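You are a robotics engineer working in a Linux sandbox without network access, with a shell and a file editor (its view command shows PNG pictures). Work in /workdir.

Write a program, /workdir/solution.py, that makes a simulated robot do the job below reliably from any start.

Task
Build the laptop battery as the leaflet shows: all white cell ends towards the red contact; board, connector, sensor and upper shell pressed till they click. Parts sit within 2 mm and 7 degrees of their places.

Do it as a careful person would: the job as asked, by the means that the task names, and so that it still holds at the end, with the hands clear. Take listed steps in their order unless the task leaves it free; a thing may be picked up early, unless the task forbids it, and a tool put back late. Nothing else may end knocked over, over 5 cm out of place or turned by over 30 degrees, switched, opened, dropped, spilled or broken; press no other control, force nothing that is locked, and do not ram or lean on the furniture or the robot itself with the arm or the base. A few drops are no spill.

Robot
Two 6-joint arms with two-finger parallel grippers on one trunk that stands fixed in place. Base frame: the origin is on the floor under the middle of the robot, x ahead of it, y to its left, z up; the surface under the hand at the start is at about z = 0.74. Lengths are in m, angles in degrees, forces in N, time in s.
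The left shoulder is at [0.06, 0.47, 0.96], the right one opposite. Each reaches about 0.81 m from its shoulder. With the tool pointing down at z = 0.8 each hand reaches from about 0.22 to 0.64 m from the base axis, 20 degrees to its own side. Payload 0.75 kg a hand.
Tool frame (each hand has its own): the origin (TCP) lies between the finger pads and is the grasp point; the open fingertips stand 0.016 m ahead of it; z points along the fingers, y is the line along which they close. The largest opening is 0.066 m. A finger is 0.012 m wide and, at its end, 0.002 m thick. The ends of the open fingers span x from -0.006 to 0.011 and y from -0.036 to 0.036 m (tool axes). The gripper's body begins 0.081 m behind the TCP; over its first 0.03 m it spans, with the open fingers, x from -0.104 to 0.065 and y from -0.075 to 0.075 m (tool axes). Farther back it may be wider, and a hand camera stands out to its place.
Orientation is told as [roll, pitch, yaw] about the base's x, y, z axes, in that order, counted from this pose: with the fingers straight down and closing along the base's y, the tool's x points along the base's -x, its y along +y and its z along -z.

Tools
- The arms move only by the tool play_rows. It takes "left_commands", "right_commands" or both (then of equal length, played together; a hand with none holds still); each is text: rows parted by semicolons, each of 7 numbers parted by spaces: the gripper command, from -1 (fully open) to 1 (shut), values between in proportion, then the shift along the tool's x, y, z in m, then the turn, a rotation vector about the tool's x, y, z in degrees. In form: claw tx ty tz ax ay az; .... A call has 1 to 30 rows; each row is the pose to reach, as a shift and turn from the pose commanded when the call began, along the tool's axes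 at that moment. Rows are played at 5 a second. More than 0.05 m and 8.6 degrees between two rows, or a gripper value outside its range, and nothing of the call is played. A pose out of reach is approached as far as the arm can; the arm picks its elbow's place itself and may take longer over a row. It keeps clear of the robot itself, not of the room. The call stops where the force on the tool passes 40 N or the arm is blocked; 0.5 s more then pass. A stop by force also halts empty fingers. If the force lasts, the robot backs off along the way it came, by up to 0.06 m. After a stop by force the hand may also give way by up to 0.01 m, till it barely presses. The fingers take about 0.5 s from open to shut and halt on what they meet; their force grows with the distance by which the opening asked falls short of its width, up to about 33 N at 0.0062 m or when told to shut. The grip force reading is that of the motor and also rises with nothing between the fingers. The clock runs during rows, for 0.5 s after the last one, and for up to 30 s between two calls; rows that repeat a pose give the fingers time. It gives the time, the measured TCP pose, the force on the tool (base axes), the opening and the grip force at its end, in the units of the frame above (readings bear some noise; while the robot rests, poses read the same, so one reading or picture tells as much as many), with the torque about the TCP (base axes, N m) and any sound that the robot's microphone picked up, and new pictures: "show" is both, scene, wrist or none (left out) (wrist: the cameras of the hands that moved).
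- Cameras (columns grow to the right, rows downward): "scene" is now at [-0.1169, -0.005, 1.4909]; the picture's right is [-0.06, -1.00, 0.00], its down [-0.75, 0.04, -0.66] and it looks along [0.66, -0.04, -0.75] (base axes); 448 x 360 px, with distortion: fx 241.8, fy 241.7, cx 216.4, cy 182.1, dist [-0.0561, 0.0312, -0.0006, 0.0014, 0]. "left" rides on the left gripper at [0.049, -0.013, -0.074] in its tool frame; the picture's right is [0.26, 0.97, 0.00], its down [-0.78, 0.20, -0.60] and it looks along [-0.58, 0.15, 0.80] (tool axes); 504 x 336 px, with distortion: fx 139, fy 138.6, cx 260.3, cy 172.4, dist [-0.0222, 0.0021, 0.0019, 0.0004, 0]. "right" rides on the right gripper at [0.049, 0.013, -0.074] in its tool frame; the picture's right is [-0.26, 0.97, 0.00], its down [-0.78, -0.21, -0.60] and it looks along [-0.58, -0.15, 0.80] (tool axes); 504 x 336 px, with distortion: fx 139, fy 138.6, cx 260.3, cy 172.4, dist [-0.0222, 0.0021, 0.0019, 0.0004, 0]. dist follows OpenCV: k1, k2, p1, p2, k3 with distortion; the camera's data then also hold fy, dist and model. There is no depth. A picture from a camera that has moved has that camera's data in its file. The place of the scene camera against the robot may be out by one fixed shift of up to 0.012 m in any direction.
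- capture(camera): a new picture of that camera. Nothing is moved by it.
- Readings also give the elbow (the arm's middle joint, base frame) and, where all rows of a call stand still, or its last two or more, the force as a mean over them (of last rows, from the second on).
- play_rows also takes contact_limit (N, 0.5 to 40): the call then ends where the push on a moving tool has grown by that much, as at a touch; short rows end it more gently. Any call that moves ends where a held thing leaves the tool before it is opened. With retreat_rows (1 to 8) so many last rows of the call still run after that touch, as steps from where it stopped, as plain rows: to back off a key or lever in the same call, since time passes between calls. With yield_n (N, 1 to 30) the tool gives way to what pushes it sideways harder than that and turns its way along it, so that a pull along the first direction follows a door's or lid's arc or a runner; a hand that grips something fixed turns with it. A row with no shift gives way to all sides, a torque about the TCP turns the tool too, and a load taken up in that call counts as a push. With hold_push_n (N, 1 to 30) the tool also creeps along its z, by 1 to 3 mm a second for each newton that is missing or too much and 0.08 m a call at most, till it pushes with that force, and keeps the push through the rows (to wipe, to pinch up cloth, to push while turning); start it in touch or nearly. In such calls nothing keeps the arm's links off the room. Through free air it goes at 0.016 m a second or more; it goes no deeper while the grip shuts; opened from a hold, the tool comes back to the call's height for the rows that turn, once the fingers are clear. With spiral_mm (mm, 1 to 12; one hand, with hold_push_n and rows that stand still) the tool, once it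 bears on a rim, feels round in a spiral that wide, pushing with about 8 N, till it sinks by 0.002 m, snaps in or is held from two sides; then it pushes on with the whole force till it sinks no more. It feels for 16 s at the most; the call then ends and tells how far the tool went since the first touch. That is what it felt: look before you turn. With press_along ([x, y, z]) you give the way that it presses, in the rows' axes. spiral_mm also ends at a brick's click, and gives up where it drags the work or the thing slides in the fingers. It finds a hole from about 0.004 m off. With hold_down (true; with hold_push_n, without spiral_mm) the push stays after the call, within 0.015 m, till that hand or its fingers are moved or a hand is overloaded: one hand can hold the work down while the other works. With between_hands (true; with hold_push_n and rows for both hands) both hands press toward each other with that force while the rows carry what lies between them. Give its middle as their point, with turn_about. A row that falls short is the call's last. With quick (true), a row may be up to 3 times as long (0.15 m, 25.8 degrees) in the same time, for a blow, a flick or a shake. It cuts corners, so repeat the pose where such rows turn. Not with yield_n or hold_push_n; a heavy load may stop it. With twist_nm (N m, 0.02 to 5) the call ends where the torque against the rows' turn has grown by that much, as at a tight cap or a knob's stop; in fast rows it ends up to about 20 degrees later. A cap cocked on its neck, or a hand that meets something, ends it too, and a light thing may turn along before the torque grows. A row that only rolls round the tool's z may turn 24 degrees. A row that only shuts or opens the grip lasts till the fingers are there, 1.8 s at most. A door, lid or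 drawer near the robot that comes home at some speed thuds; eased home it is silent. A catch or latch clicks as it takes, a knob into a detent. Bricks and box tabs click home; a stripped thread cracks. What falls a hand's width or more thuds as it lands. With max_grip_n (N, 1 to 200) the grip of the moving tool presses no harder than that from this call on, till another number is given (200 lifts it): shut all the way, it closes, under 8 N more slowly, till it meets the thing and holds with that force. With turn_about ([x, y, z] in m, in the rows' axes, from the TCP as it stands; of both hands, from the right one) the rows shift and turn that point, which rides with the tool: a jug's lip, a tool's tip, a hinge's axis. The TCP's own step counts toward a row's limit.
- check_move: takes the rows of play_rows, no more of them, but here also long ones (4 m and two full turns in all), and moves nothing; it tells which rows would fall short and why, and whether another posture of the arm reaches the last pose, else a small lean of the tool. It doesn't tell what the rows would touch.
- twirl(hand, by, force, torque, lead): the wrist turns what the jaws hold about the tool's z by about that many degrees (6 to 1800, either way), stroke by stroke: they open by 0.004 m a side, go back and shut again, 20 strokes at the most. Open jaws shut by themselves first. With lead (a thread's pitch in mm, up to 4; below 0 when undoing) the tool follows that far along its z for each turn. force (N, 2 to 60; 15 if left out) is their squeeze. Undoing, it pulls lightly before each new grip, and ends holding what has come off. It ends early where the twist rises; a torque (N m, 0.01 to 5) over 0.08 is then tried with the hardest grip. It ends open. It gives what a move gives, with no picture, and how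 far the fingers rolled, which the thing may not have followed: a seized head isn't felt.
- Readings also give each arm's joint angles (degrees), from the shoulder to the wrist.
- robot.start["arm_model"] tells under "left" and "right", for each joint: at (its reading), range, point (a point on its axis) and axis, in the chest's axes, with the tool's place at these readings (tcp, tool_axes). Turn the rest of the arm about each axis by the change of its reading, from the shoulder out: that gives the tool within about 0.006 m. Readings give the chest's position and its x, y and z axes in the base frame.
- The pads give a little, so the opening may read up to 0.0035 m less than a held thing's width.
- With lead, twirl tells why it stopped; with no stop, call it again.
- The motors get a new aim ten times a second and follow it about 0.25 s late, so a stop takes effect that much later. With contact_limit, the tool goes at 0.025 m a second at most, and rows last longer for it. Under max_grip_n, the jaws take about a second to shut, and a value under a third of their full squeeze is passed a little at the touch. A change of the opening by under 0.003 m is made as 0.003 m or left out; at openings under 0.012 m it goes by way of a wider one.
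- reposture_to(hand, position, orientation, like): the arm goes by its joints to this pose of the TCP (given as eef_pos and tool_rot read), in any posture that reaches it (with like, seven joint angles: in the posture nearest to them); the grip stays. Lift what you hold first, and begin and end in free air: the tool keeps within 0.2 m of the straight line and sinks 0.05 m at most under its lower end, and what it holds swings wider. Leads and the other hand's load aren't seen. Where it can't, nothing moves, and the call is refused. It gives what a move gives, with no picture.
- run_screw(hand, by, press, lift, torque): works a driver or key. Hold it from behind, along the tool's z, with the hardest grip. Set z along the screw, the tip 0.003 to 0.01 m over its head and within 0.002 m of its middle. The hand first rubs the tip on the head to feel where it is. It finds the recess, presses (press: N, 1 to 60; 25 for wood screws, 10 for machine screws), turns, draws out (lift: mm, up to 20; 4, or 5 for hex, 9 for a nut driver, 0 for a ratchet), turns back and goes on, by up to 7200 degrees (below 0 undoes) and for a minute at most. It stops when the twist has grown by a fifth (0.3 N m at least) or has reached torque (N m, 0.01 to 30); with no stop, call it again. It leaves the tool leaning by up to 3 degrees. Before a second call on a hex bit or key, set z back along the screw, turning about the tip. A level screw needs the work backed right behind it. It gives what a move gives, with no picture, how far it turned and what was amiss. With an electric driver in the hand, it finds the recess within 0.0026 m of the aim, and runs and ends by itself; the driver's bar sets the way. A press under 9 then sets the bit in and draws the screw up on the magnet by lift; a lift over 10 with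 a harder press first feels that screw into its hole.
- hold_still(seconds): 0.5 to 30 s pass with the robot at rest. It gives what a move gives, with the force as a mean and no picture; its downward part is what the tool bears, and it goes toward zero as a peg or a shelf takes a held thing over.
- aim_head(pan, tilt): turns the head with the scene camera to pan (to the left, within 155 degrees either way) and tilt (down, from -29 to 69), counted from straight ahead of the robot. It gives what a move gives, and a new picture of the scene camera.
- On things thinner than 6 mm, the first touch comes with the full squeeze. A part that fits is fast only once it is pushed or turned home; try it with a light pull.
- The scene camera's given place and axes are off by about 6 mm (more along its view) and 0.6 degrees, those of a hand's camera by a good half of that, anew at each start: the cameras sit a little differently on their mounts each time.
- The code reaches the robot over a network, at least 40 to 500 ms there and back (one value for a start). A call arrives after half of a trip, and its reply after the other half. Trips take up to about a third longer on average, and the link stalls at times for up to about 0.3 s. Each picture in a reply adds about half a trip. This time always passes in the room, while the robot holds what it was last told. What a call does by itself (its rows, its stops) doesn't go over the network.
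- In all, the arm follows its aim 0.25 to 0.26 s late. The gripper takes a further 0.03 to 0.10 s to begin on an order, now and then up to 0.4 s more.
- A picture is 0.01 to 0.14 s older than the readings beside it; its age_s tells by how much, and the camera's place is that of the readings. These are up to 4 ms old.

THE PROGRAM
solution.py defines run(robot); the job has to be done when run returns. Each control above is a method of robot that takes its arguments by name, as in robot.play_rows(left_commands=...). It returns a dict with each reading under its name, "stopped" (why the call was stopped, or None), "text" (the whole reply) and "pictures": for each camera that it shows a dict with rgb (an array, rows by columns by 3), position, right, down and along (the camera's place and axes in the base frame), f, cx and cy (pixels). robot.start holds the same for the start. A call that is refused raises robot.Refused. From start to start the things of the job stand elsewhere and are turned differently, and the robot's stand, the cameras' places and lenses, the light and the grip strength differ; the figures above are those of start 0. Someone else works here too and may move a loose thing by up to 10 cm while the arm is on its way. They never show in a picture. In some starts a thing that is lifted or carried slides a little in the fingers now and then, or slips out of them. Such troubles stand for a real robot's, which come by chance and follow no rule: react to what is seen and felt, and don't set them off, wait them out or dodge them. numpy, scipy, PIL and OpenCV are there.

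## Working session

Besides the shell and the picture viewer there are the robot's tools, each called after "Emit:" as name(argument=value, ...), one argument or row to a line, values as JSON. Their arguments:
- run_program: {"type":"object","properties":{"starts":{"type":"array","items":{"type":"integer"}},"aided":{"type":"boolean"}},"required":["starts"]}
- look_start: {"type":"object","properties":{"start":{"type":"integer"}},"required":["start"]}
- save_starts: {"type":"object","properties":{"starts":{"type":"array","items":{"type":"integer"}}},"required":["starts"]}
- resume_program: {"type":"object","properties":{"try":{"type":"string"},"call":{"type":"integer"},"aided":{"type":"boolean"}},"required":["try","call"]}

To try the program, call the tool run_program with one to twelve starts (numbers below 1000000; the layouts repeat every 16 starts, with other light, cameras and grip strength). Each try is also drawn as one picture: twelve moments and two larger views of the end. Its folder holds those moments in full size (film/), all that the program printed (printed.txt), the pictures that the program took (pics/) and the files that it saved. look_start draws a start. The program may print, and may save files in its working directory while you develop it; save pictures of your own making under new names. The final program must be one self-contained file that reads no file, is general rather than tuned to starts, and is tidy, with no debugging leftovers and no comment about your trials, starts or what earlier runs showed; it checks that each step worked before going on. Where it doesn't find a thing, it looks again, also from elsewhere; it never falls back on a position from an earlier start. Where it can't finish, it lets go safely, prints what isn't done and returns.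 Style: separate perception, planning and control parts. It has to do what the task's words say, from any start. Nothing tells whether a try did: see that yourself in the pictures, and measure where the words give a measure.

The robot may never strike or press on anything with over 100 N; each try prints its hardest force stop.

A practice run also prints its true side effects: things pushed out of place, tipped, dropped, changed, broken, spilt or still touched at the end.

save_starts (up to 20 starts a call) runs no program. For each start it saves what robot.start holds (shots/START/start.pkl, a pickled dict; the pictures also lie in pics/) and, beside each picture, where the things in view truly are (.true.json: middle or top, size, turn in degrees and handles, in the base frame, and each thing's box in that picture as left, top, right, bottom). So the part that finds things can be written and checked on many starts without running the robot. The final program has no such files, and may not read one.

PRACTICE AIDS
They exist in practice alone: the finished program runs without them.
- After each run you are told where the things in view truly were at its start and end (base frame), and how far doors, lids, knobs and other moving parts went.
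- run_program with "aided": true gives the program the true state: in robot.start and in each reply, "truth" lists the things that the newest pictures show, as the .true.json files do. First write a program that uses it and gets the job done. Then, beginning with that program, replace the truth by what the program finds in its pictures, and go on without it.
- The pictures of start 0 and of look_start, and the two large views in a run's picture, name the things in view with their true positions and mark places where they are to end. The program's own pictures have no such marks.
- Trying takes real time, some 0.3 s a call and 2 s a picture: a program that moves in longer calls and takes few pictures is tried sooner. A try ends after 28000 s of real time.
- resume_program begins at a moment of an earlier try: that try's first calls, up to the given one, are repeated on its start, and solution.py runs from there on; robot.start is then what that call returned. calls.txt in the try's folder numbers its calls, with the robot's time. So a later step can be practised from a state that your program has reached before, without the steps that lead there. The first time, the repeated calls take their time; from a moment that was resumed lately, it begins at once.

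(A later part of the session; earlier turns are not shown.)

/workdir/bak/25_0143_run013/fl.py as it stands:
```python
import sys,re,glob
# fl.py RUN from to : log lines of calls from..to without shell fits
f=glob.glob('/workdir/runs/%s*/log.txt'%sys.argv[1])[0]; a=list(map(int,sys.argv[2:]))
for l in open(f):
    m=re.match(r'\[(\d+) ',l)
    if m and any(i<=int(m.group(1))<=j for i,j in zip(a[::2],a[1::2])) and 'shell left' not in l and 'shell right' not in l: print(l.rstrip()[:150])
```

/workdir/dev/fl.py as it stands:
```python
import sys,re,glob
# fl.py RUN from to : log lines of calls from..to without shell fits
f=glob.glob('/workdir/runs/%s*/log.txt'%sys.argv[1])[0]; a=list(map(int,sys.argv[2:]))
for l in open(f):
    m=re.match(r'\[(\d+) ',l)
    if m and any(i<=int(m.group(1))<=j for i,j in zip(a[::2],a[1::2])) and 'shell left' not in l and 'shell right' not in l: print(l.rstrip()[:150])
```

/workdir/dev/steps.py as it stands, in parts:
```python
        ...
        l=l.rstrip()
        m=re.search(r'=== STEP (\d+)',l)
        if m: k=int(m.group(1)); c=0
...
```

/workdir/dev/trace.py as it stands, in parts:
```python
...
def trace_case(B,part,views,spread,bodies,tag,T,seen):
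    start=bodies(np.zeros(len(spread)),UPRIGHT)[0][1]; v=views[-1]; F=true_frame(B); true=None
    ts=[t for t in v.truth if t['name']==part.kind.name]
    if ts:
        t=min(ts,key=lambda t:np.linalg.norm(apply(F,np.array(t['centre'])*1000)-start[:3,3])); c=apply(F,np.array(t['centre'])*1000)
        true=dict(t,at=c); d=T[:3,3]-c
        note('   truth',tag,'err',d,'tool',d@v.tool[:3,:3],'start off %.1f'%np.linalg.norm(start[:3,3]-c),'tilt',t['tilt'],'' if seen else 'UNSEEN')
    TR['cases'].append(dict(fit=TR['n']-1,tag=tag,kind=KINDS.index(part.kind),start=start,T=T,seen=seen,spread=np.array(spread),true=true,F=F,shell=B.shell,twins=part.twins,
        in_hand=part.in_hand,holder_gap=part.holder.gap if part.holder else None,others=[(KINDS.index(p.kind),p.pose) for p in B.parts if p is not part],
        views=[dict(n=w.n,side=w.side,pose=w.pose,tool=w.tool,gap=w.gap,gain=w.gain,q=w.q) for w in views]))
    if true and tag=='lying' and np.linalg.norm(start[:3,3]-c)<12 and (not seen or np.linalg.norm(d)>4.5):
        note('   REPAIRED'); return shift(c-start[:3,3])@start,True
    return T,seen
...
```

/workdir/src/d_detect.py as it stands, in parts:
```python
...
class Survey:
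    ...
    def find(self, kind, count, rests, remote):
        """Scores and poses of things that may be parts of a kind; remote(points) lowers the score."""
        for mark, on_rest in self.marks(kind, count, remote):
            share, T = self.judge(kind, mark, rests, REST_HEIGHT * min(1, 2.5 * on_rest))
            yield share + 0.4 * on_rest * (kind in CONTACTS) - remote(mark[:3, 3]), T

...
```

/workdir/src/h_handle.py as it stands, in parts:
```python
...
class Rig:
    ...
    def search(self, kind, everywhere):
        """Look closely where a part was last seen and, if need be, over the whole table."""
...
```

```bash
cd /workdir && cat > dev/sl.py <<'EOF'
import sys,re,glob
# sl.py RUNPREFIX steps... : terse one-line-per-attempt view of steps
pat=sys.argv[1]; want=set(map(int,sys.argv[2].split(','))); W=int(sys.argv[3]) if len(sys.argv)>3 else 2500
for f in sorted(glob.glob('/workdir/runs/%s*/log.txt'%pat)):
    k=-1; out=[]
    for l in open(f):
        m=re.search(r'=== STEP (\d+)',l)
        if m: k=int(m.group(1))
        if k not in want: continue
        n,t,s=re.match(r'\[(\d+) (\d+)\] (.*)',l.rstrip()).groups()
        if s.startswith(' '):
            if 'REPAIRED' in s: out.append('REP')
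            continue
        v=re.findall(r'-?\d+\.\d',s); w=s.split()[0]
        if w=='===': out.append('\n STEP%d@%s'%(k,t))
        elif w=='plan': out.append('\n  [%s] plan %s %s'%(n,re.search(r' (\d+\.\d|inf) ',s).group(1),''.join(('L' if a=='left' else 'R')+('~' if b=='True' else '') for a,b in re.findall(r'\((left|right),(\w+)\)',s))))
        elif w=='hover': out.append('|')
        elif w=='dip': out.append('d(%s b%s a%s)'%(v[0],v[2],v[3]))
        elif w=='slide': out.append('s(%s b%s)'%(v[0],v[2]))
        elif w=='heel': out.append('h(%s)'%v[1])
        elif w=='level': out.append('LV(%s %s)'%(v[0],v[1]))
        elif w=='down': out.append('DN(%s %s)'%(v[0],v[1]))
        elif w=='press': out.append('p%s'%s.split()[1])
        elif w=='SOUND': out.append('*%s*'%re.sub(r".*heard: |'\]",'',s))
        elif w=='gap': out.append('g%s/%s'%(v[0],v[1]))
        elif w=='at': out.append('@%s'%(v[2]))
        elif w=='TROUBLE': out.append('T:'+s[8:][:11]+'..'+s[-12:])
        elif w=='review': out.append('REV(%s)%s'%(' '.join(v),s.split(']')[-1]))
        elif w=='found': out.append('found'+s[s.find('('):][:34])
        else: out.append(s[:60])
    print('#####',f.split('/')[-2],' '.join(out)[:W])
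EOF
python3 dev/sl.py 014 5 1500
```

```text
##### 014_start34 
##### 014_start35 
 STEP5@714 
  [315] plan 3.7 RL~ @-0.0 g33.0/34.0 
  [325] plan 3.6 RL~ @-0.3 g5.4/6.0 
  [337] plan 1.0 L | d(5.4 b3.6 a-0.1) | d(2.7 b3.6 a-0.5) s(1.9 b-0.1) h(5.9) LV(3.4 3.5) DN(2.5 2.4) DN(1.4 1.2) p6 p8 p10 *snap* p12 REV(0.3 -0.4 0.7 0.4 -0.4 0.8) True True
##### 014_start36 
##### 014_start37 
 STEP5@511 
  [242] plan 5.4 RL~ 
  [246] plan 5.5 RL~ @-0.3 g32.8/34.0 
  [255] plan 4.9 RL~ @0.0 g5.2/6.0 
  [267] plan 2.0 L | d(3.2 b1.8 a1.3) s(3.6 b-0.3) h(7.4) s(3.6 b-0.5) h(7.2) s(3.8 b-0.6) h(7.0) | d(2.2 b2.7 a0.2) s(3.6 b-0.4) h(7.8) s(3.8 b-0.2) h(7.2) s(4.1 b-0.6) h(7.7) | d(0.8 b2.5 a0.3) s(2.7 b-0.4) h(7.5) s(3.5 b-1.0) h(6.5) s(3.9 b-0.4) h(6.9) | d(3.0 b4.2 a0.0) s(2.5 b-0.5) h(8.0) s(3.9 b-0.6) h(7.3) s(4.6 b-0.9) h(9.6) | d(1.5 b2.1 a0.6) s(2.2 b-0.2) h(7.3) s(3.5 b-0.4) h(6.9) s(3.8 b-0.7) h(6.4) LV(4.2 4.1) DN(3.5 3.3) DN(-0.2 -0.6) *snap* p6 REV(0.5 0.0 1.4 0.5 0.0 1.4) True True
##### 014_start38 
 STEP5@634 
  [275] plan 8.7 LR~ @0.0 g22.8/24.0 
  [284] plan 5.2 LR~ 
  [290] plan 5.5 LR~L~ @-0.1 g5.3/6.0 
  [306] plan 3.0 RL~ @-0.4 g5.3/6.0 
  [317] plan 0.5 L | d(6.4 b3.6 a1.7) | d(2.1 b2.0 a0.6) s(2.4 b0.5) h(8.7) s(5.0 b-1.1) h(8.2) s(5.2 b-3.4) h(8.0) | d(6.5 b3.3 a1.2) | d(4.4 b5.8 a0.0) | d(3.3 b2.8 a0.0) s(2.9 b0.5) h(7.1) s(3.4 b0.2) h(9.0) s(5.3 b-2.8) h(9.3) | d(7.2 b1.7 a1.9) | d(1.5 b3.6 a-0.9) s(1.9 b0.9) h(6.5) s(3.0 b0.6) h(7.9) s(3.9 b0.3) h(8.8) | d(6.9 b4.7 a1.3) | d(2.7 b2.0 a0.3) s(2.9 b0.2) h(7.2) s(3.5 b0.3) h(9.0) s(5.6 b-2.8) h(8.2) | d(2.8 b2.3 a-0.0) s(2.5 b1.1) h(6.7) s(3.0 b1.2) h(9.2) s(5.3 b0.9) h(9.2) T:the connect..ind its slot 
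  [396] plan 0.5 L | d(6.8 b3.2 a1.3) | d(8.4 b4.8 a1.7) | d(8.3 b3.4 a2.1) | d(7.0 b4.5 a0.6) | d(6.7 b2.5 a-0.2) | d(8.4 b3.8 a1.8) | d(7.7 b3.7 a-1.5) | d(7.7 b2.6 a1.0) | d(7.0 b4.5 a0.6) | d(6.7 b1.9 a-0.2) T:the connect..ind its slot 
  [443] plan 0.5 L | d(7.0 b3.3 a1.5) | d(8.7 b6.1 a3.2) | d(6.6 b4.0 a0.8) | d(6.9 b3.6 a0.1) | d(6.5 b4.0 a0.9) | d(8.7 b3.6 a2.8) | d(8.3 b4.4 a-1.5) | d(8.3 b3.2 a0.8) | d(6.1 b2.5 a-0.1) | d(7.8 b2.3 a-0.2) T:the connect..ind its slot OUT OF TIME real 1807 cpu 115
##### 014_start39 
##### 014_start40 
 STEP5@478 
  [218] plan 5.6 RL~R~ @0.1 g22.8/24.0 
  [225] plan 5.2 RL~R~ @0.2 g5.3/6.0 
  [238] plan 2.9 LR~ @0.0 g5.3/6.0 
  [251] plan 0.6 R | d(8.7 b4.0 a2.5) | d(2.5 b2.8 a0.4) s(2.8 b0.2) h(7.4) s(3.5 b-0.2) h(7.6) s(4.0 b-0.3) h(8.7) | d(8.9 b2.6 a1.3) | d(8.5 b3.4 a-0.7) | d(1.9 b2.6 a1.1) s(2.7 b-0.1) h(7.0) s(3.1 b-0.4) h(7.5) s(3.8 b-0.4) h(7.4) | d(9.1 b4.5 a3.8) | d(8.6 b2.4 a-0.2) | d(2.8 b0.2 a1.2) s(2.8 b-0.4) h(7.5) s(3.9 b-0.2) h(7.3) s(4.1 b-0.3) h(8.4) | d(2.5 b4.1 a0.6) s(2.8 b0.1) h(7.1) s(3.4 b-0.0) h(7.3) s(3.9 b-0.2) h(8.3) | d(0.9 b2.7 a-0.1) s(2.1 b0.4) h(7.0) s(3.5 b-0.4) h(7.0) s(4.3 b-0.5) h(8.5) T:the connect..ind its slot 
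  [328] plan 0.6 R | d(1.1 b1.8 a-0.6) s(2.1 b1.1) h(6.9) s(3.3 b0.1) h(7.4) s(4.0 b-0.3) h(7.8) | d(8.4 b2.5 a1.2) | d(1.3 b1.7 a0.7) s(2.9 b-0.4) h(6.9) s(3.7 b-0.6) h(7.2) s(4.3 b-0.4) h(10.0) | d(1.8 b2.6 a0.1) s(2.7 b-0.0) h(7.5) s(3.9 b-0.4) h(7.6) s(4.2 b-0.6) h(7.6) | d(1.3 b2.5 a-0.9) s(2.5 b0.8) h(7.2) s(4.1 b-0.5) h(7.3) s(4.1 b-0.3) h(7.5) | d(1.7 b1.6 a0.3) s(2.6 b-1.2) h(8.3) s(5.1 b-1.5) h(8.5) s(6.1 b-1.5) h(10.9) | d(8.7 b3.4 a-0.7) | d(1.9 b2.5 a0.4) s(2.8 b-0.6) h(7.2) s(4.4 b-0.6) h(7.6) s(4.9 b-0.8) h(8.7) | d(2.4 b1.4 a0.5) s(3.9 b-0.7) h(7.6) s(5.2 b-0.7) h(10.9) s(7.8 b-1.8) h(11.0) | d(2.5 b5.0 a0.6) s(2.5 b-0.3) h(6.9) s(3.9 b-0.7) h(6.9) s(3.5 b-0.7) h(7.7) T:the connect..ind its slot OUT OF TIME real 1545 cpu 91
##### 014_start41 
 STEP5@518 
  [267] plan 3.3 LR~ @1.0 g33.0/34.0 
  [273] plan 3.0 LR~ @0.5 g5.4/6.0 
  [285] plan 0.6 R | d(3.7 b0.2 a1.3) s(3.7 b-0.9) h(8.0) s(5.1 b-1.8) h(9.0) s(3.1 b-1.6) h(8.1) | d(2.9 b2.4 a-0.7) s(2.9 b-0.6) h(7.0) s(3.4 b-1.3) h(8.0) s(4.8 b-1.6) h(10.3) | d(8.2 b3.9 a1.3) | d(0.6 b2.3 a-0.7) s(2.4 b-0.8) h(7.3) s(4.3 b-1.2) h(7.2) s(3.6 b-1.4) h(8.2) | d(7.2 b3.3 a-0.3) | d(2.2 b1.7 a0.4) s(2.5 b0.5) h(6.5) s(3.3 b-0.1) h(6.3) LV(3.8 4.0) DN(3.1 3.1) *snap* DN(-1.3 -1.2) p6 p8 p10 p12 p14 p16 p18 p20 p22 p24 p26 REV(0.3 0.3 0.6 0.4 0.3 0.4) False True p6 p8 p10 p12 p14 p16 p18 p20 p22 p24 p26 REV(-0.5 -0.3 1.3 -0.5 -0.3 1.3) False True p6 p8 p10 p12 p14 p16 p18 p20 p22 p24 p26 REV(-0.6 -0.2 0.9 -0.7 -0.2 0.8) False True p6 p8 p10 p12 p14 p16 p18 p20 p22 p24 p26 REV(-0.6 -0.2 0.5 -0.7 -0.2 0.4) False True 
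  [419] plan 1.1 R @-0.1 g5.4/6.0 
  [430] plan 0.5 R | d(4.3 b4.3 a0.3) | d(5.1 b4.6 a0.9) | d(2.5 b2.7 a1.1) s(1.0 b-1.3) h(6.6) s(2.6 b-1.0) h(6.3) LV(2.0 2.1) DN(2.3 2.3) DN(0.8 0.8) p6 p8 p10 p12 p14 p16 p18 p20 p22 p24 p26 REV(0.1 0.4 0.7 0.2 0.4 0.5) False True 
  [473] plan 1.2 R @0.9 g5.4/6.0 
  [483] plan 0.5 R | d(2.0 b1.8 a-1.3) s(2.2 b0.3) h(5.4) LV(2.5 2.6) DN(2.3 2.3) DN(1.7 1.8) p6 p8 p10 p12 p14 p16 p18 p20 p22 p24 p26 REV(-0.4 0.3 0.7 -0.4 0.3 0.6) False True OUT OF TIME real 1689 cpu 96
##### 014_start42 
 STEP5@632 
  [271] plan 6.1 RL~ @-1.5 g22.9/24.0 
  [283] plan 4.3 RL~ 
  [288] plan 8.1 RL~R~ @0.6 g5.3/6.0 
  [304] plan 5.2 LR~ @0.4 g5.3/6.0 
  [317] plan 2.8 R | d(2.4 b2.7 a-0.6) s(3.2 b0.2) h(7.3) s(3.4 b-0.0) h(7.3) s(3.4 b-0.3) h(7.1) | d(8.6 b3.7 a2.7) | d(8.8 b3.5 a2.5) | d(8.8 b4.9 a2.1) | d(2.5 b2.4 a1.1) s(3.0 b-0.0) h(7.6) s(3.6 b-0.2) h(8.6) s(5.0 b-0.2) h(9.1) | d(8.8 b4.4 a4.6) | d(423.1 b-96.2 a-141.3) | d(55.8 b-131.4 a83.8) | d(33.6 b-113.4 a72.2) | d(15.3 b-102.0 a61.2) T:the connect..ind its slot OUT OF TIME real 1688 cpu 91
##### 014_start43 
##### 014_start44 
 STEP5@615 
  [270] plan 5.6 RL~R~ @-0.6 g22.9/24.0 
  [277] plan 5.2 RL~R~ @-0.6 g5.3/6.0 
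  [294] plan 2.8 LR~ @0.2 g5.3/6.0 
  [306] plan 0.4 R | d(6.4 b1.1 a-0.7) | d(2.2 b1.4 a0.4) s(2.9 b0.1) h(6.7) s(2.6 b0.2) h(6.8) s(3.6 b-0.3) h(7.5) | d(-0.2 b3.4 a-0.4) s(1.6 b0.7) h(6.5) s(3.5 b0.0) h(8.9) s(5.9 b-0.7) h(8.7) | d(3.4 b3.5 a0.2) s(3.6 b0.4) h(7.3) s(3.8 b0.3) h(7.9) s(4.2 b-0.1) h(8.5) | d(2.4 b1.1 a-0.7) s(2.9 b0.7) h(7.7) s(3.6 b0.3) h(8.9) s(6.0 b-0.4) h(8.8) | d(7.1 b5.5 a4.4) | d(6.6 b2.1 a-2.4) | d(6.9 b4.2 a1.3) | d(1.9 b2.8 a0.6) s(2.7 b-0.2) h(7.2) s(3.5 b-0.1) h(7.2) s(3.9 b-0.1) h(8.9) | d(2.8 b1.3 a0.4) s(2.4 b0.7) h(7.0) s(4.0 b0.1) h(9.3) s(6.0 b-0.8) h(8.6) T:the connect..ind its slot 
  [392] plan 0.4 R | d(2.3 b2.0 a-0.5) s(3.2 b0.7) h(7.7) s(3.7 b0.4) h(9.0) s(6.1 b-0.6) h(8.7) | d(3.4 b2.5 a0.4) s(4.1 b0.5) h(7.1) s(4.3 b0.2) h(9.2) s(6.4 b-0.7) h(8.6) | d(7.6 b3.5 a2.0) | d(6.6 b2.4 a-0.4) | d(2.4 b1.2 a0.2) s(2.8 b-0.0) h(6.7) s(2.7 b0.1) h(7.0) s(3.5 b-0.2) h(7.3) | d(6.8 b3.5 a1.7) | d(6.7 b3.5 a-0.6) | d(6.3 b1.9 a-0.6) | d(6.6 b1.6 a-0.6) | d(6.5 b1.8 a-1.5) T:the connect..ind its slot 
  [451] plan 0.4 R | d(1.5 b3.3 a0.7) s(1.7 b-0.0) h(6.8) s(3.6 b-0.2) h(7.0) s(3.7 b-0.1) h(8.0) | d(1.6 b2.0 a0.8) s(2.4 b0.6) h(7.2) s(3.9 b0.3) h(7.6) s(3.9 b0.0) h(7.8) | d(7.1 b3.6 a1.2) | d(7.3 b5.3 a3.1) | d(1.8 b3.1 a0.0) s(2.0 b0.4) h(7.0) s(3.3 b0.0) h(7.0) s(3.6 b0.0) h(7.1) | d(6.9 b2.4 a1.2) | d(6.9 b2.7 a-1.9) | d(2.9 b4.1 a1.2) s(2.7 b0.3) h
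##### 014_start45 
 STEP5@443 
  [206] plan 7.1 RL~R~ @-1.6 g33.0/34.0 
  [218] plan 5.7 RL~R~ @-0.3 g5.5/6.0 
  [230] plan 3.0 LR~ @1.4 g7.5/6.0 STOPPED stopped in row 3 (left hand): the force on the tool  T:the left ar.. was stopped 
  [249] plan 0.6 R T:the connect.. slipped out found(-0.43,528,428) (-1,398,-38) (-1,3 found(-1,398,-45) (-1,398,5) (-1,402,-2 found(-1,398,-45) (-1,398,-10) (-1,395, found(-1,400,-48) (-1,400,-18) (-1,398, OUT OF TIME real 1347 cpu 85
```

```bash
cd /workdir && python3 dev/sl.py 014 0,1,2,3 1300 | sed -E 's/REV\([^)]*\) True True/OK/g; s/REV\([^)]*\) False True/rev/g' | cut -c1-330
```

```text
##### 014_start34 
 STEP0@98 
  [33] plan 2.3 R REP REP @-0.2 g2.9/4.0 
  [40] plan 1.3 R | d(2.2 b3.0 a0.1) s(3.7 b-0.1) h(7.4) LV(3.4 3.6) DN(3.3 3.7) DN(3.4 3.7) DN(0.4 0.9) rev 
 STEP1@170 
  [64] plan 1.0 R @-0.0 g2.9/4.0 
  [75] plan 0.5 R | d(2.9 b2.1 a-0.6) s(3.8 b1.1) h(7.0) LV(2.8 2.8) DN(2.6 2.7) DN(2.0 2.1) DN(1.9 2.2) rev 
 STEP2@229 
  [98] plan 1.2 R @-0.7 g2.9/4.0 
  [104] plan 0.5 R | d(3.5 b2.3 a0.9) s(3.2 b-1.1) h(6.2) LV(1.7 1.4) DN(1.0 1.1) rev 
 STEP3@271 
  [120] plan 4.2 R @0.2 g2.9/4.0 
  [129] plan 1.7 R | d(2.6 b3.1 a0.4) s(3.5 b0.5) h(7.2) LV(2.3 2.3) DN(0.4 0.7) rev
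##### 014_start35 
 STEP0@95 
  [32] plan 3.9 RL @-0.5 g2.9/4.0 
  [41] plan 3.6 RL 
  [48] plan 0.9 L @-0.1 g2.9/4.0 
  [58] plan 0.5 L | d(5.6 b1.1 a-1.7) | d(3.1 b2.4 a-0.3) s(2.3 b-0.5) h(4.2) LV(0.5 0.5) DN(-0.1 -0.7) rev 
 STEP1@196 
  [78] plan 3.9 RL @0.0 g2.9/4.0 
  [89] plan 3.6 RL 
  [96] plan 0.9 L @0.5 g2.9/4.0 
  [104] plan 0.6 L | d(4.8 b6.9 a-0.9) | d(7.8 b4.2 a-2.6) | d(4.5 b3.2 a-0.0) | d(4.4 b3.0 a-1.1) | d(4.0 b0.9 a-0.8) s(3.2 b-1.2) h(5.8) LV(2.2 1.9) DN(1.5 1.5) DN(1.4 1.4) rev 
 STEP2@296 
  [133] plan 3.0 R @0.1 g2.9/4.0 
  [140] plan 1.9 R | d(4.0 b4.9 a0.4) s(2.8 b-0.2) h(5.4) LV(1.7 1.6) DN(1.4 1.1) DN(1.3 1.1) rev 
 STEP3@343 
  [158] plan 0.9 R @0.1 g2.9/4.0 
  [165] plan 0.7 R | d(2.6 b2.8 a-0.2) s(2.7 b1.2) h(6.9) LV(1.8 1.8) DN(-0.1 -0.5) rev
##### 014_start36 
 STEP0@108 
  [32] plan 3.3 L @-0.9 g2.9/4.0 
  [42] plan 1.5 L | d(3.6 b3.0 a-0.7) s(3.6 b-0.3) h(5.1) LV(1.3 1.4) DN(2.2 1.9) DN(1.7 1.7) DN(1.7 1.6) REP rev 
 STEP1@193 
  [66] plan 5.0 LL @-4.5 T:the fingers..idge contact 
  [77] plan 5.5 RL REP @-0.4 g2.9/4.0 
  [85] plan 3.9 RL 
  [93] plan 0.9 L T:the bridge .. it was seen 
  [101] plan 5.6 LL @0.0 g39.0/40.0 
  [112] plan 3.7 LL REP 
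  [121] plan 0.9 L REP REP @-0.3 g0.0/4.0 T:the fingers..idge contact 
  [131] plan 1.0 L REP REP @0.7 g0.0/4.0 T:the fingers..idge contact 
  [145] plan 2.6 L REP REP @-0.6 g0.0/4.0 T:the fingers..idge contact 
  [158] plan 2.6 L REP REP @-0.9 g0.0/4.0 T:the fingers..idge contact 
  [171] plan 3.4 L REP REP @0.3 g0.0/4.0 T:the fingers..idge contact 
  [179] plan 3.6 L REP REP @-0.4 g0.0/4.0 T:the fingers..idge contact 
  [187] plan 4.3 LL T:the bridge ..be picked up found(0.43,288,-8) (0.21,300,8) (0.2,53 
  [196] plan 1.0 L @0.7 g2.9/4.0 
  [206] plan 0.7 L | d(5.3 b2.1 a-0.4) | d(4.7 b2.1 a-0.6) | d(4.7 b2.4 a-0.1) | d(8.5 b0.1 a-3.1) | d(4.3 b2.7 a-0.9) s(3.5 b0.4) h(7.5) LV(3.5 3.4) DN(3.2 3.1) DN(2.2 1.9) DN(1.9 1.9) rev 
 STEP2@578 
  [252] plan 0.9 L T:the bridge .. it was seen found(0.32,515,238) (0.1,560,37
##### 014_start37 
 STEP0@98 
  [32] plan 3.9 RL @0.6 g2.9/4.0 
  [41] plan 3.5 RL REP 
  [48] plan 0.9 L @-0.4 g2.9/4.0 
  [60] plan 0.5 L | d(6.4 b4.2 a-2.9) | d(2.0 b2.9 a-0.3) s(2.2 b0.2) h(6.5) LV(0.5 0.5) DN(-0.2 0.0) rev 
 STEP1@198 
  [76] plan 4.0 RL @-0.0 g2.9/4.0 
  [83] plan 3.6 RL 
  [90] plan 0.9 L @0.4 g2.9/4.0 
  [101] plan 0.5 L | d(1.5 b2.9 a-0.7) s(1.6 b1.0) h(6.0) LV(1.5 1.6) DN(0.6 0.7) rev 
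 STEP2@272 
  [113] plan 1.1 R @-0.3 g2.9/4.0 
  [121] plan 0.8 R | d(3.1 b2.5 a0.6) s(4.4 b0.6) h(6.8) LV(1.9 2.0) DN(1.7 1.5) DN(0.9 1.0) rev 
 STEP3@321 
  [138] plan 0.9 R @0.5 g2.9/4.0 
  [149] plan 0.7 R | d(2.0 b2.6 a-0.3) s(2.6 b0.8) h(5.8) LV(-0.0 -0.0) DN(-0.4 -0.8) rev
##### 014_start38 
 STEP0@99 
  [33] plan 2.2 L @0.0 g3.0/4.0 
  [43] plan 1.0 L | d(2.5 b3.3 a-0.2) s(2.8 b2.1) s(2.9 b-0.4) h(6.5) LV(0.3 0.4) DN(-0.1 -0.1) rev 
 STEP1@169 
  [60] plan 3.9 RL @0.7 g3.0/4.0 
  [68] plan 3.5 RL 
  [75] plan 0.9 L @-0.2 g3.0/4.0 
  [86] plan 0.6 L | d(2.1 b3.1 a-0.2) s(1.9 b-0.5) h(5.1) LV(0.7 0.6) DN(-0.5 -0.7) rev 
 STEP2@249 
  [98] plan 3.9 RL @-0.2 g3.0/4.0 
  [110] plan 3.6 RL 
  [117] plan 0.9 L @-0.3 g3.0/4.0 
  [128] plan 0.6 L | d(2.7 b4.3 a-0.6) s(2.1 b0.4) h(5.5) LV(0.7 0.6) DN(0.6 0.4) rev 
 STEP3@328 
  [142] plan 1.6 R @0.6 g3.0/4.0 
  [154] plan 1.0 R | d(3.2 b4.0 a0.6) s(3.0 b0.1) h(4.1) LV(1.0 1.1) DN(1.3 0.9) DN(0.9 0.8) rev
##### 014_start39 
 STEP0@102 
  [33] plan 3.9 RL @-1.2 g2.9/4.0 
  [42] plan 3.5 RL 
  [49] plan 0.9 L @-0.4 g2.9/4.0 
  [59] plan 0.5 L | d(3.1 b2.2 a0.0) s(2.5 b0.1) h(6.3) LV(1.3 1.3) DN(0.4 0.2) rev 
 STEP1@198 
  [72] plan 4.0 RL @0.1 g39.1/40.0 
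  [81] plan 3.6 RL REP 
  [88] plan 0.9 L REP REP @0.8 g0.0/4.0 T:the fingers..idge contact 
  [101] plan 1.1 L REP REP @0.3 g0.0/4.0 T:the fingers..idge contact 
  [114] plan 2.6 L REP REP @0.4 g0.0/4.0 T:the fingers..idge contact 
  [126] plan 2.7 L REP REP @-0.1 g0.0/4.0 T:the fingers..idge contact 
  [136] plan 3.5 L REP REP @0.3 g0.0/4.0 T:the fingers..idge contact 
  [148] plan 3.6 L REP REP @-0.5 g0.0/4.0 T:the fingers..idge contact 
  [157] plan 4.1 RL T:the bridge .. it was seen 
  [161] plan 4.3 LL T:the bridge ..be picked up found(0.43,290,-272) (0.39,268,5) (0.32 
  [175] plan 3.4 RL~ @0.4 g39.1/40.0 
  [183] plan 2.9 RL~ @0.3 g3.1/4.0 
  [195] plan 0.8 L | d(5.8 b5.1 a-1.2) | d(2.4 b2.9 a-0.5) s(3.0 b-0.9) h(10.5) s(5.9 b-0.7) h(10.4) s(6.4 b-0.9) h(10.4) | d(2.8 b2.8 a0.5) s(3.2 b0.5) h(5.6) LV(0.5 0.6) DN(-0.4 -0.7) rev 
 STEP2@508 
  [224] plan 1.2 R @-0.2 g0.0/4.0 T:the fingers..idge contact 
  [238] plan 1.2 R REP REP @1.0 g0.0/4.0 T:the fingers..idge contact
##### 014_start40 
 STEP0@102 
  [32] plan 4.1 RL @-0.1 g3.0/4.0 
  [43] plan 3.7 RL 
  [51] plan 1.1 L @0.5 g3.0/4.0 
  [60] plan 0.8 L | d(0.8 b0.8 a1.3) s(3.3 b-0.1) h(7.0) LV(0.5 0.5) DN(0.4 0.4) rev 
 STEP1@209 
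  [75] plan 1.6 R @-0.2 g3.0/4.0 
  [82] plan 1.1 R | d(6.9 b4.3 a2.4) | d(6.4 b3.2 a0.7) | d(7.2 b3.0 a1.9) | d(3.0 b2.6 a-1.2) s(2.7 b0.6) h(7.2) LV(1.0 1.1) DN(0.6 0.3) rev 
 STEP2@275 
  [110] plan 0.9 R @0.5 g3.0/4.0 
  [117] plan 0.6 R | d(2.2 b1.6 a-1.3) s(3.9 b1.2) s(5.9 b1.0) h(12.1) s(4.3 b-0.0) h(9.0) | d(2.4 b1.9 a-0.3) s(4.8 b0.8) h(7.0) LV(2.1 2.3) DN(1.7 1.7) DN(1.2 1.3) DN(1.2 1.3) rev 
 STEP3@348 
  [151] plan 0.9 R @-1.0 g3.0/4.0 
  [159] plan 0.5 R | d(6.0 b3.6 a1.6) | d(2.7 b3.8 a-1.0) s(1.8 b-0.8) h(5.1) LV(1.2 1.3) DN(0.4 0.5) rev
##### 014_start41 
 STEP0@96 
  [32] plan 4.3 RL @-0.3 g2.9/4.0 
  [41] plan 3.9 RL 
  [48] plan 1.3 L @-0.7 g2.9/4.0 
  [55] plan 0.8 L | d(2.7 b4.3 a-0.6) s(6.4 b0.2) h(11.8) s(7.3 b-1.1) h(11.5) s(8.7 b-2.1) h(11.7) | d(2.5 b3.0 a0.6) s(4.5 b0.3) h(5.9) LV(0.8 0.7) DN(0.5 0.6) rev 
 STEP1@200 
  [79] plan 3.3 R @-0.7 g2.9/4.0 
  [89] plan 5.7 RR 
  [96] plan 3.3 R @0.4 g2.9/4.0 
  [103] plan 5.7 RR 
  [110] plan 3.3 R @0.1 g2.9/4.0 
  [116] plan 5.8 RR 
  [123] plan 3.3 R @-0.8 g2.9/4.0 
  [132] plan 1.9 R | d(0.3 b1.0 a1.2) s(0.7 b-0.1) h(4.6) LV(0.4 0.2) DN(0.6 0.4) rev 
 STEP2@315 
  [148] plan 1.1 R @-0.1 g2.9/4.0 
  [155] plan 0.7 R | d(2.6 b2.2 a0.4) s(4.4 b0.6) h(7.5) LV(3.3 3.4) DN(2.4 2.3) DN(1.1 1.3) DN(1.1 1.4) rev 
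 STEP3@372 
  [181] plan 0.9 R @0.0 g2.9/4.0 
  [189] plan 0.6 R | d(2.0 b2.2 a-0.1) s(2.1 b-0.7) h(4.5) LV(0.4 0.4) DN(-0.2 0.0) rev
##### 014_start42 
 STEP0@108 
  [33] plan 8.2 RL @-0.1 g39.1/40.0 
  [43] plan 7.9 RL 
  [50] plan 5.2 L @0.1 g2.9/4.0 
  [60] plan 4.5 L | d(5.3 b3.0 a-0.7) | d(5.1 b3.0 a-0.9) | d(2.1 b1.9 a1.2) s(2.2 b-0.4) h(5.9) LV(-0.1 -0.1) DN(0.9 0.4) rev 
 STEP1@233 
  [83] plan 4.6 RL @1.8 g2.9/4.0 
  [92] plan 4.0 RL 
  [99] plan 1.0 L @0.5 g2.9/4.0 
  [109] plan 0.6 L | d(3.9 b2.6 a0.7) s(3.6 b0.1) h(7.2) LV(2.8 2.9) DN(2.4 2.3) DN(1.9 2.3) rev 
 STEP2@331 
  [129] plan 4.8 RL @0.4 g39.1/40.0 
  [137] plan 4.5 RL 
  [144] plan 1.8 L @0.8 g2.9/4.0 
  [154] plan 4.3 LL 
  [161] plan 1.6 L @-0.5 g2.9/4.0 
  [169] plan 1.1 L | d(3.1 b3.6 a0.9) s(3.2 b1.5) s(4.1 b0.5) h(6.0) LV(0.8 0.8) DN(0.6 0.2) rev 
 STEP3@453 
  [185] plan 1.5 R @-0.2 g2.9/4.0 
  [194] plan 1.0 R | d(5.6 b3.1 a1.9) | d(3.0 b4.8 a0.4) s(2.5 b-0.0) h(5.2) LV(0.3 0.2) DN(0.3 -0.2) rev
##### 014_start43 
 STEP0@100 
  [33] plan 4.7 RL @0.0 g2.8/4.0 
  [43] plan 4.1 RL REP 
  [50] plan 0.9 L REP @-1.6 g2.8/4.0 
  [62] plan 0.4 L | d(2.0 b3.1 a-0.2) s(3.1 b0.3) h(6.2) LV(1.5 1.7) DN(-0.7 -0.5) rev 
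 STEP1@197 
  [74] plan 4.8 RL @0.2 g2.8/4.0 
  [83] plan 4.5 RL 
  [90] plan 1.0 L @-0.3 g2.8/4.0 
  [101] plan 0.5 L | d(6.6 b2.8 a-1.4) | d(2.6 b2.2 a0.2) s(3.3 b-0.2) h(6.4) LV(1.0 1.0) DN(0.9 0.7) rev 
 STEP2@288 
  [123] plan 5.4 RL @0.8 g2.8/4.0 
  [135] plan 5.0 RL 
  [142] plan 1.9 L @1.8 g2.8/4.0 
  [154] plan 4.4 LL 
  [161] plan 1.9 L @0.4 g2.8/4.0 
  [169] plan 1.3 L | d(7.3 b2.9 a-2.2) | d(1.2 b1.5 a-0.3) s(1.4 b1.1) h(5.6) LV(1.5 1.6) DN(1.5 1.3) DN(1.3 1.3) rev 
 STEP3@412 
  [195] plan 1.6 R @-2.7 T:the fingers..plus contact 
  [206] plan 1.6 R @1.7 g2.8/4.0 
  [218] plan 4.4 RR 
  [226] plan 1.6 R REP REP @-4.7 T:the fingers..plus contact 
  [234] plan 2.7 R REP REP @0.4 g0.0/4.0 T:the fingers..plus contact 
  [246] plan 2.8 R REP REP @-1.0 g0.0/4.0 T:the fingers..plus contact 
  [258] plan 3.9 R REP REP @0.3 g0.0/4.0 T:the fingers..plus contact 
  [266] plan 4.2 R REP REP @-0.3 g0.0/4.0 T:the fingers..plus contact 
  [276] plan 5.2 RR REP REP @0.1 g0.0/40.0 
##### 014_start44 
 STEP0@100 
  [32] plan 4.3 RL @0.1 g2.7/4.0 
  [39] plan 3.9 RL 
  [47] plan 1.0 L @-0.6 g2.7/4.0 
  [59] plan 0.5 L | d(8.4 b5.0 a-2.8) | d(4.4 b2.2 a-0.6) | d(4.5 b3.2 a0.4) | d(8.3 b3.0 a-0.9) | d(4.9 b5.4 a-0.1) | d(4.6 b3.9 a-0.1) | d(8.7 b3.1 a-2.5) | d(4.0 b2.2 a1.2) s(4.0 b0.5) h(5.9) LV(2.4 2.2) DN(2.2 1.8) DN(2.1 1.7) rev p6 p8 rev 
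 STEP1@279 
  [121] plan 1.5 R @-0.7 g2.7/4.0 
  [129] plan 0.9 R | d(3.7 b3.2 a0.6) s(3.9 b-0.2) h(5.4) LV(1.7 1.5) DN(1.8 1.3) DN(1.6 1.3) rev 
 STEP2@331 
  [147] plan 4.3 LR T:the bridge .. it was seen found(0.33,432,142) (0.31,445,145) (0.3 
  [167] plan 4.3 LR T:the bridge .. it was seen found(0.35,342,-302) (0.32,518,135) (0. 
  [188] plan 1.0 R @0.2 g2.7/4.0 
  [195] plan 0.6 R | d(3.9 b3.5 a0.7) s(3.1 b-0.2) h(7.0) LV(1.6 1.4) DN(1.2 1.0) DN(0.8 0.9) rev 
 STEP3@506 
  [215] plan 0.9 R @-0.3 g2.7/4.0 
  [221] plan 0.5 R | d(1.9 b3.1 a0.3) s(2.5 b0.1) h(5.6) LV(0.2 0.3) DN(-0.0 0.1) rev
##### 014_start45 
 STEP0@98 
  [32] plan 4.0 RL @0.2 g2.7/4.0 
  [42] plan 3.6 RL REP 
  [49] plan 0.9 L @0.3 g2.7/4.0 
  [58] plan 0.5 L | d(1.9 b2.3 a0.9) s(3.0 b-0.7) h(7.5) LV(0.4 0.4) DN(-0.3 0.0) rev 
 STEP1@192 
  [71] plan 1.5 R @-1.1 g2.7/4.0 
  [82] plan 0.8 R | d(3.3 b3.1 a0.7) s(3.5 b1.6) s(3.9 b0.6) h(7.8) LV(1.5 1.2) DN(1.3 1.0) DN(1.0 0.9) rev 
 STEP2@250 
  [104] plan 0.9 R @-0.2 g2.7/4.0 
  [114] plan 0.4 R | d(6.8 b3.0 a0.9) | d(2.4 b1.9 a0.1) s(2.6 b0.4) h(7.0) LV(0.8 1.1) DN(0.8 0.8) rev 
 STEP3@303 
  [131] plan 0.9 R @0.0 g2.7/4.0 
  [138] plan 0.6 R | d(2.7 b2.9 a-0.0) s(2.2 b-0.5) h(4.6) LV(0.0 -0.0) DN(0.2 -0.2) rev
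```

```bash
cd /workdir && python3 dev/fl.py 014_start39 72 102; python3 dev/fl.py 014_start43 195 236 | grep -v "at the grasp"
```

```text
[72 198]  fit 27 lying minus contact agr -0.03 len 238 [-0.1 0.3 0.3 -0.5 -0.1 -0.2] share 0.24 [0.0]
[72 198]    truth lying err [-0.7 -0.7 1.3] tool [0.7 -0.7 -1.3] start off 1.6 tilt 0
[72 198] review minus contact [0.3 0.1 1.3 0.4 0.1 1.3] False True
[72 198] === STEP 1 bridge contact cpu 41
[72 198] plan bridge contact 4.0 (right,False) (left,False) [365.0 -202.5 755.0]
[74 208]  fit 28 lying bridge contact agr 0.50 len 227 [-4.4 -0.4 0.2 0.0 -0.1 3.1] share 0.18 [0.0]
[74 208]    truth lying err [-1.4 0.1 0.2] tool [0.0 1.4 -0.2] start off 3.0 tilt 0
[75 209]  fit 29 lying bridge contact agr 0.46 len 511 [-0.2 -0.1 0.8 0.4 -0.1 0.1] share 0.07 [0.0]
[75 209]    truth lying err [-1.6 -0.0 1.0] tool [0.1 1.6 -1.0] start off 1.4 tilt 0
[79 214] at the grasp right [-1.0 0.6 0.1]
[80 216] gap 39.1 of 40.0
[81 218]  fit 30 held bridge contact agr 0.48 len 310 [-0.9 -0.1 0.0 -0.1 2.0 -0.1] share 0.31 [0.0]
[81 218]    truth held err [-1.7 0.3 -1.0] tool [-0.2 1.7 1.0] start off 2.2 tilt 1
[81 218] plan bridge contact 3.6 (right,False) (left,False) [361.3 -201.7 782.0]
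[82 223]  fit 31 held bridge contact agr 0.33 len 297 [0.4 0.1 0.7 -0.7 -10.9 0.1] share -1.25 [0.0]
[82 223]    truth held err [-0.5 0.8 0.6] tool [-0.6 -0.8 -0.6] start off 1.4 tilt 1 UNSEEN
[88 232]  fit 32 lying bridge contact agr 0.35 len 245 [6.4 -0.2 -0.7 0.0 -0.1 0.5] share 0.46 [0.0]
[88 232]    truth lying err [10.5 0.4 7.3] tool [11.5 -1.1 -5.5] start off 9.0 tilt 90
[88 232]    REPAIRED
[88 232] plan bridge contact 0.9 (left,False) [270.0 5.0 749.0]
[91 242]  fit 33 lying bridge contact agr 0.44 len 226 [5.8 2.5 -0.3 0.1 -0.0 -0.1] share 0.69 [0.0]
[91 242]    truth lying err [5.8 2.5 6.7] tool [2.9 5.6 -6.7] start off 7.0 tilt 90
[91 242]    REPAIRED
[92 244]  fit 34 lying bridge contact agr 0.44 len 499 [5.8 2.7 -0.3 -0.0 -0.1 -0.1] share 0.64 [0.0]
[92 244]    truth lying err [5.8 2.7 6.7] tool [2.9 5.7 -6.7] start off 7.0 tilt 90
[92 244]    REPAIRED
[98 252] at the grasp left [0.2 0.6 0.8]
[99 253] gap 0.0 of 4.0
[99 253] TROUBLE the fingers have not got the bridge contact
[101 257] plan bridge contact 1.1 (left,False) [270.0 5.0 749.0]
[195 412]  fit 71 lying bridge contact agr 0.54 len 246 [0.2 0.4 0.1 0.3 0.0 -0.1] share 0.16 [0.0]
[195 412]    truth lying err [-0.4 0.4 1.2] tool [-0.2 -0.4 -1.2] start off 1.2 tilt 0
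[195 412] review bridge contact [0.4 -0.2 1.1 0.5 -0.2 1.1] False True
[195 412] === STEP 3 plus contact cpu 64
[195 412] plan plus contact 1.6 (right,False) [457.5 -172.5 754.2]
[198 422]  fit 72 lying plus contact agr 0.23 len 212 [3.3 -3.7 0.2 0.0 0.1 4.1] share 0.69 [0.0]
[198 422]    truth lying err [-0.2 -1.2 -0.6] tool [-0.2 -1.3 0.6] start off 4.4 tilt 0
[199 423]  fit 73 lying plus contact agr 0.21 len 469 [0.2 -0.0 -0.0 -0.2 0.2 0.2] share 0.63 [0.0]
[199 423]    truth lying err [0.0 -1.3 -0.6] tool [-0.3 -1.3 0.6] start off 1.4 tilt 0
[204 429] TROUBLE the fingers do not get to the plus contact
[206 432] plan plus contact 1.6 (right,False) [461.0 -176.3 754.4]
[208 439]  fit 74 lying plus contact agr 0.26 len 218 [-0.0 0.3 0.1 -0.2 0.2 0.7] share 0.38 [0.0]
[208 439]    truth lying err [-0.0 -1.0 -0.5] tool [0.0 1.0 0.5] start off 1.4 tilt 0
[209 440]  fit 75 lying plus contact agr 0.24 len 481 [-0.2 0.1 -0.3 -0.3 0.2 0.1] share 0.40 [0.0]
[209 440]    truth lying err [-0.3 -0.9 -0.8] tool [-0.3 0.9 0.7] start off 1.1 tilt 0
[217 450] gap 2.8 of 4.0
[218 452]  fit 76 held plus contact agr 0.20 len 179 [-0.1 -0.0 0.1 -0.2 0.8 -0.2] share 0.30 [0.0]
[218 452]    truth held err [-0.4 -0.2 -2.1] tool [-0.7 0.2 2.0] start off 2.0 tilt 1
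[218 452] plan plus contact 4.4 (right,False) (right,False) [461.6 -176.2 778.9]
[220 461]  fit 77 held plus contact agr 0.22 len 180 [0.1 -0.1 0.0 0.2 0.4 -0.1] share 0.40 [0.0]
[220 461]    truth held err [0.8 -0.0 -1.4] tool [-1.0 -0.1 1.2] start off 1.6 tilt 1
[226 470]  fit 78 lying plus contact agr 0.34 len 240 [-0.9 4.1 -0.7 0.0 -0.1 -3.8] share 0.49 [0.0]
[226 470]    truth lying err [-0.8 -6.8 9.2] tool [2.7 -6.4 -9.1] start off 14.6 tilt 90
[226 470] plan plus contact 1.6 (right,False) [396.2 -108.8 757.2]
[227 472]  fit 79 lying plus contact agr 0.35 len 217 [0.6 -0.5 -0.5 -0.9 -0.2 -1.5] share 0.57 [0.0]
[227 472]    truth lying err [-0.2 -7.2 8.7] tool [2.1 -7.3 -8.4] start off 11.5 tilt 90
[227 472]    REPAIRED
[228 474]  fit 80 lying plus contact agr 0.38 len 384 [0.5 6.8 -2.2 -1.8 -0.4 -1.7] share 0.65 [0.0]
[228 474]    truth lying err [0.5 6.8 -1.2] tool [-1.0 6.8 1.1] start off 1.0 tilt 90
[228 474]    REPAIRED
[232 479] TROUBLE the fingers do not get to the plus contact
[234 482] plan plus contact 2.7 (right,False) [397.0 -102.0 749.0]
[236 488]  fit 81 lying plus contact agr 0.19 len 207 [3.9 6.6 -1.8 0.8 -0.2 -3.4] share 0.33 [0.0]
[236 488]    truth lying err [3.9 6.6 -0.8] tool [4.2 -6.5 0.1] start off 1.0 tilt 90
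[236 488]    REPAIRED
```

```bash
cd /workdir && python3 dev/sl.py 014 4,6 1500 | sed -E 's/REV\([^)]*\) True True/OK/g' | cut -c1-400
```

```text
##### 014_start34 
 STEP4@315 
  [142] plan 12.3 RL~R~ T:the control.. it was seen found(0.86,521,-399) (-0.3,503,-350) (- 
  [157] plan 12.0 RL~R~ T:the control.. it was seen found(0.73,518,-399) (0.04,495,-392) (- 
  [184] plan 12.8 RL~ STOPPED stopped in row 2 (right hand): the force on the tool T:the right a.. was stopped 
  [193] plan 12.9 RL~R~ 
  [194] plan 13.1 RL~ @-0.9 g17.4/18.0 
  [205] plan 5.0 RL~ @0.2 g5.2/4.0 
  [223] plan 4.4 LR 
  [231] plan 1.5 R REP @-2.3 g4.1/4.0 
  [243] plan 0.7 R | d(2.8 b3.9 a-1.0) s(2.6 b-3.5) h(4.3) LV(1.5 1.5) DN(0.4 1.6) p6 p8 p10 p12 p14 p16 p18 p20 p22 p24 p26 REP REV(-0.5 -4.0 4.0 -0.5 -4.0 4.0) False True 
  [266] plan 1.6 R REP REP @-0.9 g4.1/4.0 
  [272] plan 0.8 R | d(3.2 b2.8 a0.4) s(1.5 b-2.3) h(3.7) LV(1.7 1.8) DN(1.4 1.6) p6 p8 p10 p12 p14 p16 p18 p20 p22 p24 p26 REP REV(-0.5 -4.0 4.0 -0.5 -4.0 4.0) False True 
  [296] plan 1.6 R REP REP @-1.0 g4.1/4.0 
  [306] plan 0.7 R | d(4.2 b3.4 a0.1) | d(2.8 b3.8 a-0.2) s(1.5 b-2.3) h(4.1) LV(2.2 1.8) DN(0.6 1.4) p6 p8 p10 p12 p14 p16 p18 p20 p22 p24 p26 REP REV(-0.5 -1.0 5.0 -0.5 -1.0 5.0) False True OUT OF TIME real 1242 cpu 85
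##### 014_start35 
 STEP4@383 
  [178] plan inf  T:the control.. it was seen found(0.8,624,-115) (0.02,609,-62) (-0. 
  [203] plan inf  T:the control.. it was seen found(0.76,622,-117) (0.04,602,-64) (-0 
  [235] plan inf  T:the control.. it was seen found(0.77,620,-115) (-0.09,604,-62) (- 
  [268] plan inf  T:the control.. it was seen found(0.79,620,-115) (0.04,604,-62) (-0 
  [301] plan inf  T:the control.. it was seen GAVE UP control board 
 STEP6@805 
  [366] plan 6.5 RL~ @-3.0 STOPPED stopped in row 1 (right hand): the force on the tool T:the right a.. was stopped 
  [377] plan 7.1 RL~ REP @-4.1 T:the fingers.. heat sensor 
  [388] plan 8.4 RL~R~ REP @-1.4 g17.4/18.0 
  [399] plan 7.9 RL~R~ @-1.0 g9.3/6.0 T:the fingers.. heat sensor 
  [410] plan 7.9 RL~R~ @0.0 g5.3/6.0 
  [424] plan 5.0 LR~ @-2.2 g14.2/6.0 T:the fingers.. heat sensor 
  [438] plan 4.9 LR~ @-0.3 g16.2/6.0 T:the fingers.. heat sensor 
  [451] plan 4.3 LR~ @0.5 g9.6/6.0 T:the fingers.. heat sensor 
  [465] plan 4.7 LR~ @-0.5 g10.4/6.0 T:the fingers.. heat sensor 
  [481] plan 4.3 LR~ @0.1 g13.8/6.0 T:the fingers.. heat sensor 
  [493] plan 4.3 LR~ @-0.5 g13.4/6.0 T:the fingers.. heat sensor 
  [505] plan 4.3 LR~ @0.6 g13.4/6.0 T:the fingers.. heat sensor OUT OF TIME real 1800 cpu 107
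##### 014_start36 
 STEP4@1038 
  [442] plan 10.9 RL~ T:the control.. it was seen found(0.79,514,-156) (-0.65,466,-186) ( 
  [457] plan 11.0 RL~ REP REP @-187.5 T:the fingers..ontrol board 
  [473] plan 11.6 RL~ REP @-145.8 T:the fingers..ontrol board 
  [496] plan 11.7 RL~ @-231.6 T:the fingers..ontrol board 
  [519] plan 12.2 RL~ REP T:the control.. it was seen OUT OF TIME real 1825 cpu 112
##### 014_start37 
 STEP4@367 
  [162] plan 3.6 RL~ @0.1 g17.4/18.0 
  [169] plan 3.1 RL~ @0.3 g4.1/4.0 
  [181] plan 0.8 L 
  [183] plan 0.6 L | d(2.1 b2.2 a-0.8) s(3.6 b-6.6) | d(1.9 b1.9 a-0.9) s(3.8 b-6.0) | d(1.7 b2.2 a-1.0) s(3.2 b-4.1) | d(1.4 b1.8 a-1.8) s(2.8 b-4.0) | d(2.2 b2.4 a-0.3) s(2.5 b-3.2) h(6.1) LV(0.9 0.8) DN(-2.0 -0.2) p6 p8 p10 p12 p14 p16 p18 p20 p22 p24 p26 REP REV(-0.5 1.0 2.0 -0.5 1.0 2.0) False True REP p6 p8 p10 p12 p14 p16 *snap* p18 REP OK 
 STEP6@668 
  [332] plan 7.7 RL~R~ REP @-0.8 g17.4/18.0 
  [340] plan inf  
  [347] plan 7.7 RL~R~ @0.2 g17.4/18.0 
  [357] plan 7.0 RL~R~ @-1.0 g5.2/6.0 
  [370] plan 3.8 LR~ @0.7 g9.6/6.0 T:the fingers.. heat sensor 
  [384] plan 3.8 LR~ @0.4 g11.0/6.0 T:the fingers.. heat sensor 
  [395] plan 3.8 LR~ @-0.6 g13.6/6.0 T:the fingers.. heat sensor 
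  [408] plan 3.9 LR~ @-0.2 g14.5/6.0 T:the fingers.. heat sensor 
  [421] plan 3.9 LR~ @0.6 g12.8/6.0 T:the fingers.. heat sensor 
  [435] plan 4.0 LR~ @-0.8 g13.6/6.0 T:the fingers.. heat sensor 
  [448] plan 4.0 LR~ @-0.0 g12.2/6.0 T:the fingers.. heat sensor 
  [459] plan 4.1 LR~ @-0.3 g11.9/6.0 T:the fingers.. heat sensor 
  [471] plan 4.1 LR~ @-0.1 g12.2/6.0 T:the fingers.. heat sensor OUT OF TIME real 1715 cpu 100
##### 014_start38 
 STEP4@385 
  [175] plan 3.7 RL~ @-1.9 g17.5/18.0 
  [186] plan 3.1 RL~ @1.0 g4.2/4.0 
  [204] plan 0.8 L | d(4.6 b5.8 a2.0) | d(4.0 b3.0 a0.6) T:the control.. slipped out found(-0.5,450,-328) (-0.87,472,-294) ( found(-0.88,422,-323) (-0.93,478,-312)  found(-0.89,425,-327) (-0.91,478,-312)  found(-0.93,422,-323) (-0.95,478,-312)  GAVE UP control board
##### 014_start39 
##### 014_start40 
 STEP4@397 
  [178] plan 4.2 RL~ @-0.2 g17.5/18.0 
  [186] plan 3.5 RL~ @0.5 g4.2/4.0 
  [201] plan 1.2 L | d(-0.1 b2.2 a0.3) s(1.1 b-0.6) h(2.9) LV(0.1 0.1) DN(-0.3 0.4) p6 p8 p10 p12 *snap* p14 REP OK
##### 014_start41 
 STEP4@412 
  [204] plan 9.1 RL~ @-1.6 g17.3/18.0 
  [216] plan 5.2 RL~ @-0.5 g4.2/4.0 
  [228] plan 6.2 LL 
  [235] plan 4.0 L @0.1 g4.2/4.0 
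  [242] plan 2.5 L | d(7.7 b4.5 a0.2) | d(3.0 b5.1 a1.4) s(3.4 b-0.8) h(5.7) LV(2.0 1.8) DN(0.8 1.1) p6 p8 p10 p12 p14 p16 *snap* p18 REP OK
##### 014_start42 
 STEP4@513 
  [213] plan 11.0 RL~ @-1.2 g17.2/18.0 
  [225] plan 3.1 RL~ @0.1 g5.0/4.0 
  [241] plan 0.6 L | d(2.9 b2.6 a0.6) s(3.2 b-0.7) h(4.4) LV(2.4 2.6) DN(3.0 1.7) DN(2.3 2.2) DN(1.5 2.2) p6 p8 p10 *snap* p12 OK
##### 014_start43 
##### 014_start44 
 STEP4@539 
  [233] plan 4.3 RL~ @-0.2 g17.4/18.0 
  [239] plan 3.9 RL~ @-0.2 g4.0/4.0 
  [251] plan 1.4 L | d(1.7 b3.3 a-0.1) s(1.3 b-0.3) h(5.0) LV(1.2 1.4) DN(-0.3 0.4) p6 p8 p10 p12 *snap* p14 REP OK
##### 014_start45 
 STEP4@339 
  [150] plan 4.3 RL~ @-3.3 g4.5/18.0 T:the fingers..ontrol board 
  [163] plan 4.2 RL~ @0.7 g17.5/18.0 
  [170] plan 3.5 RL~ @0.4 g4.0/4.0 
  [184] plan 1.6 L | d(2.1 b3.0 a-0.1) s(2.3 b-0.4) h(5.5) LV(0.6 0.4) DN(-0.9 -0.4) p6 p8 p10 p12 p14 p16 *snap* p18 REP OK
```

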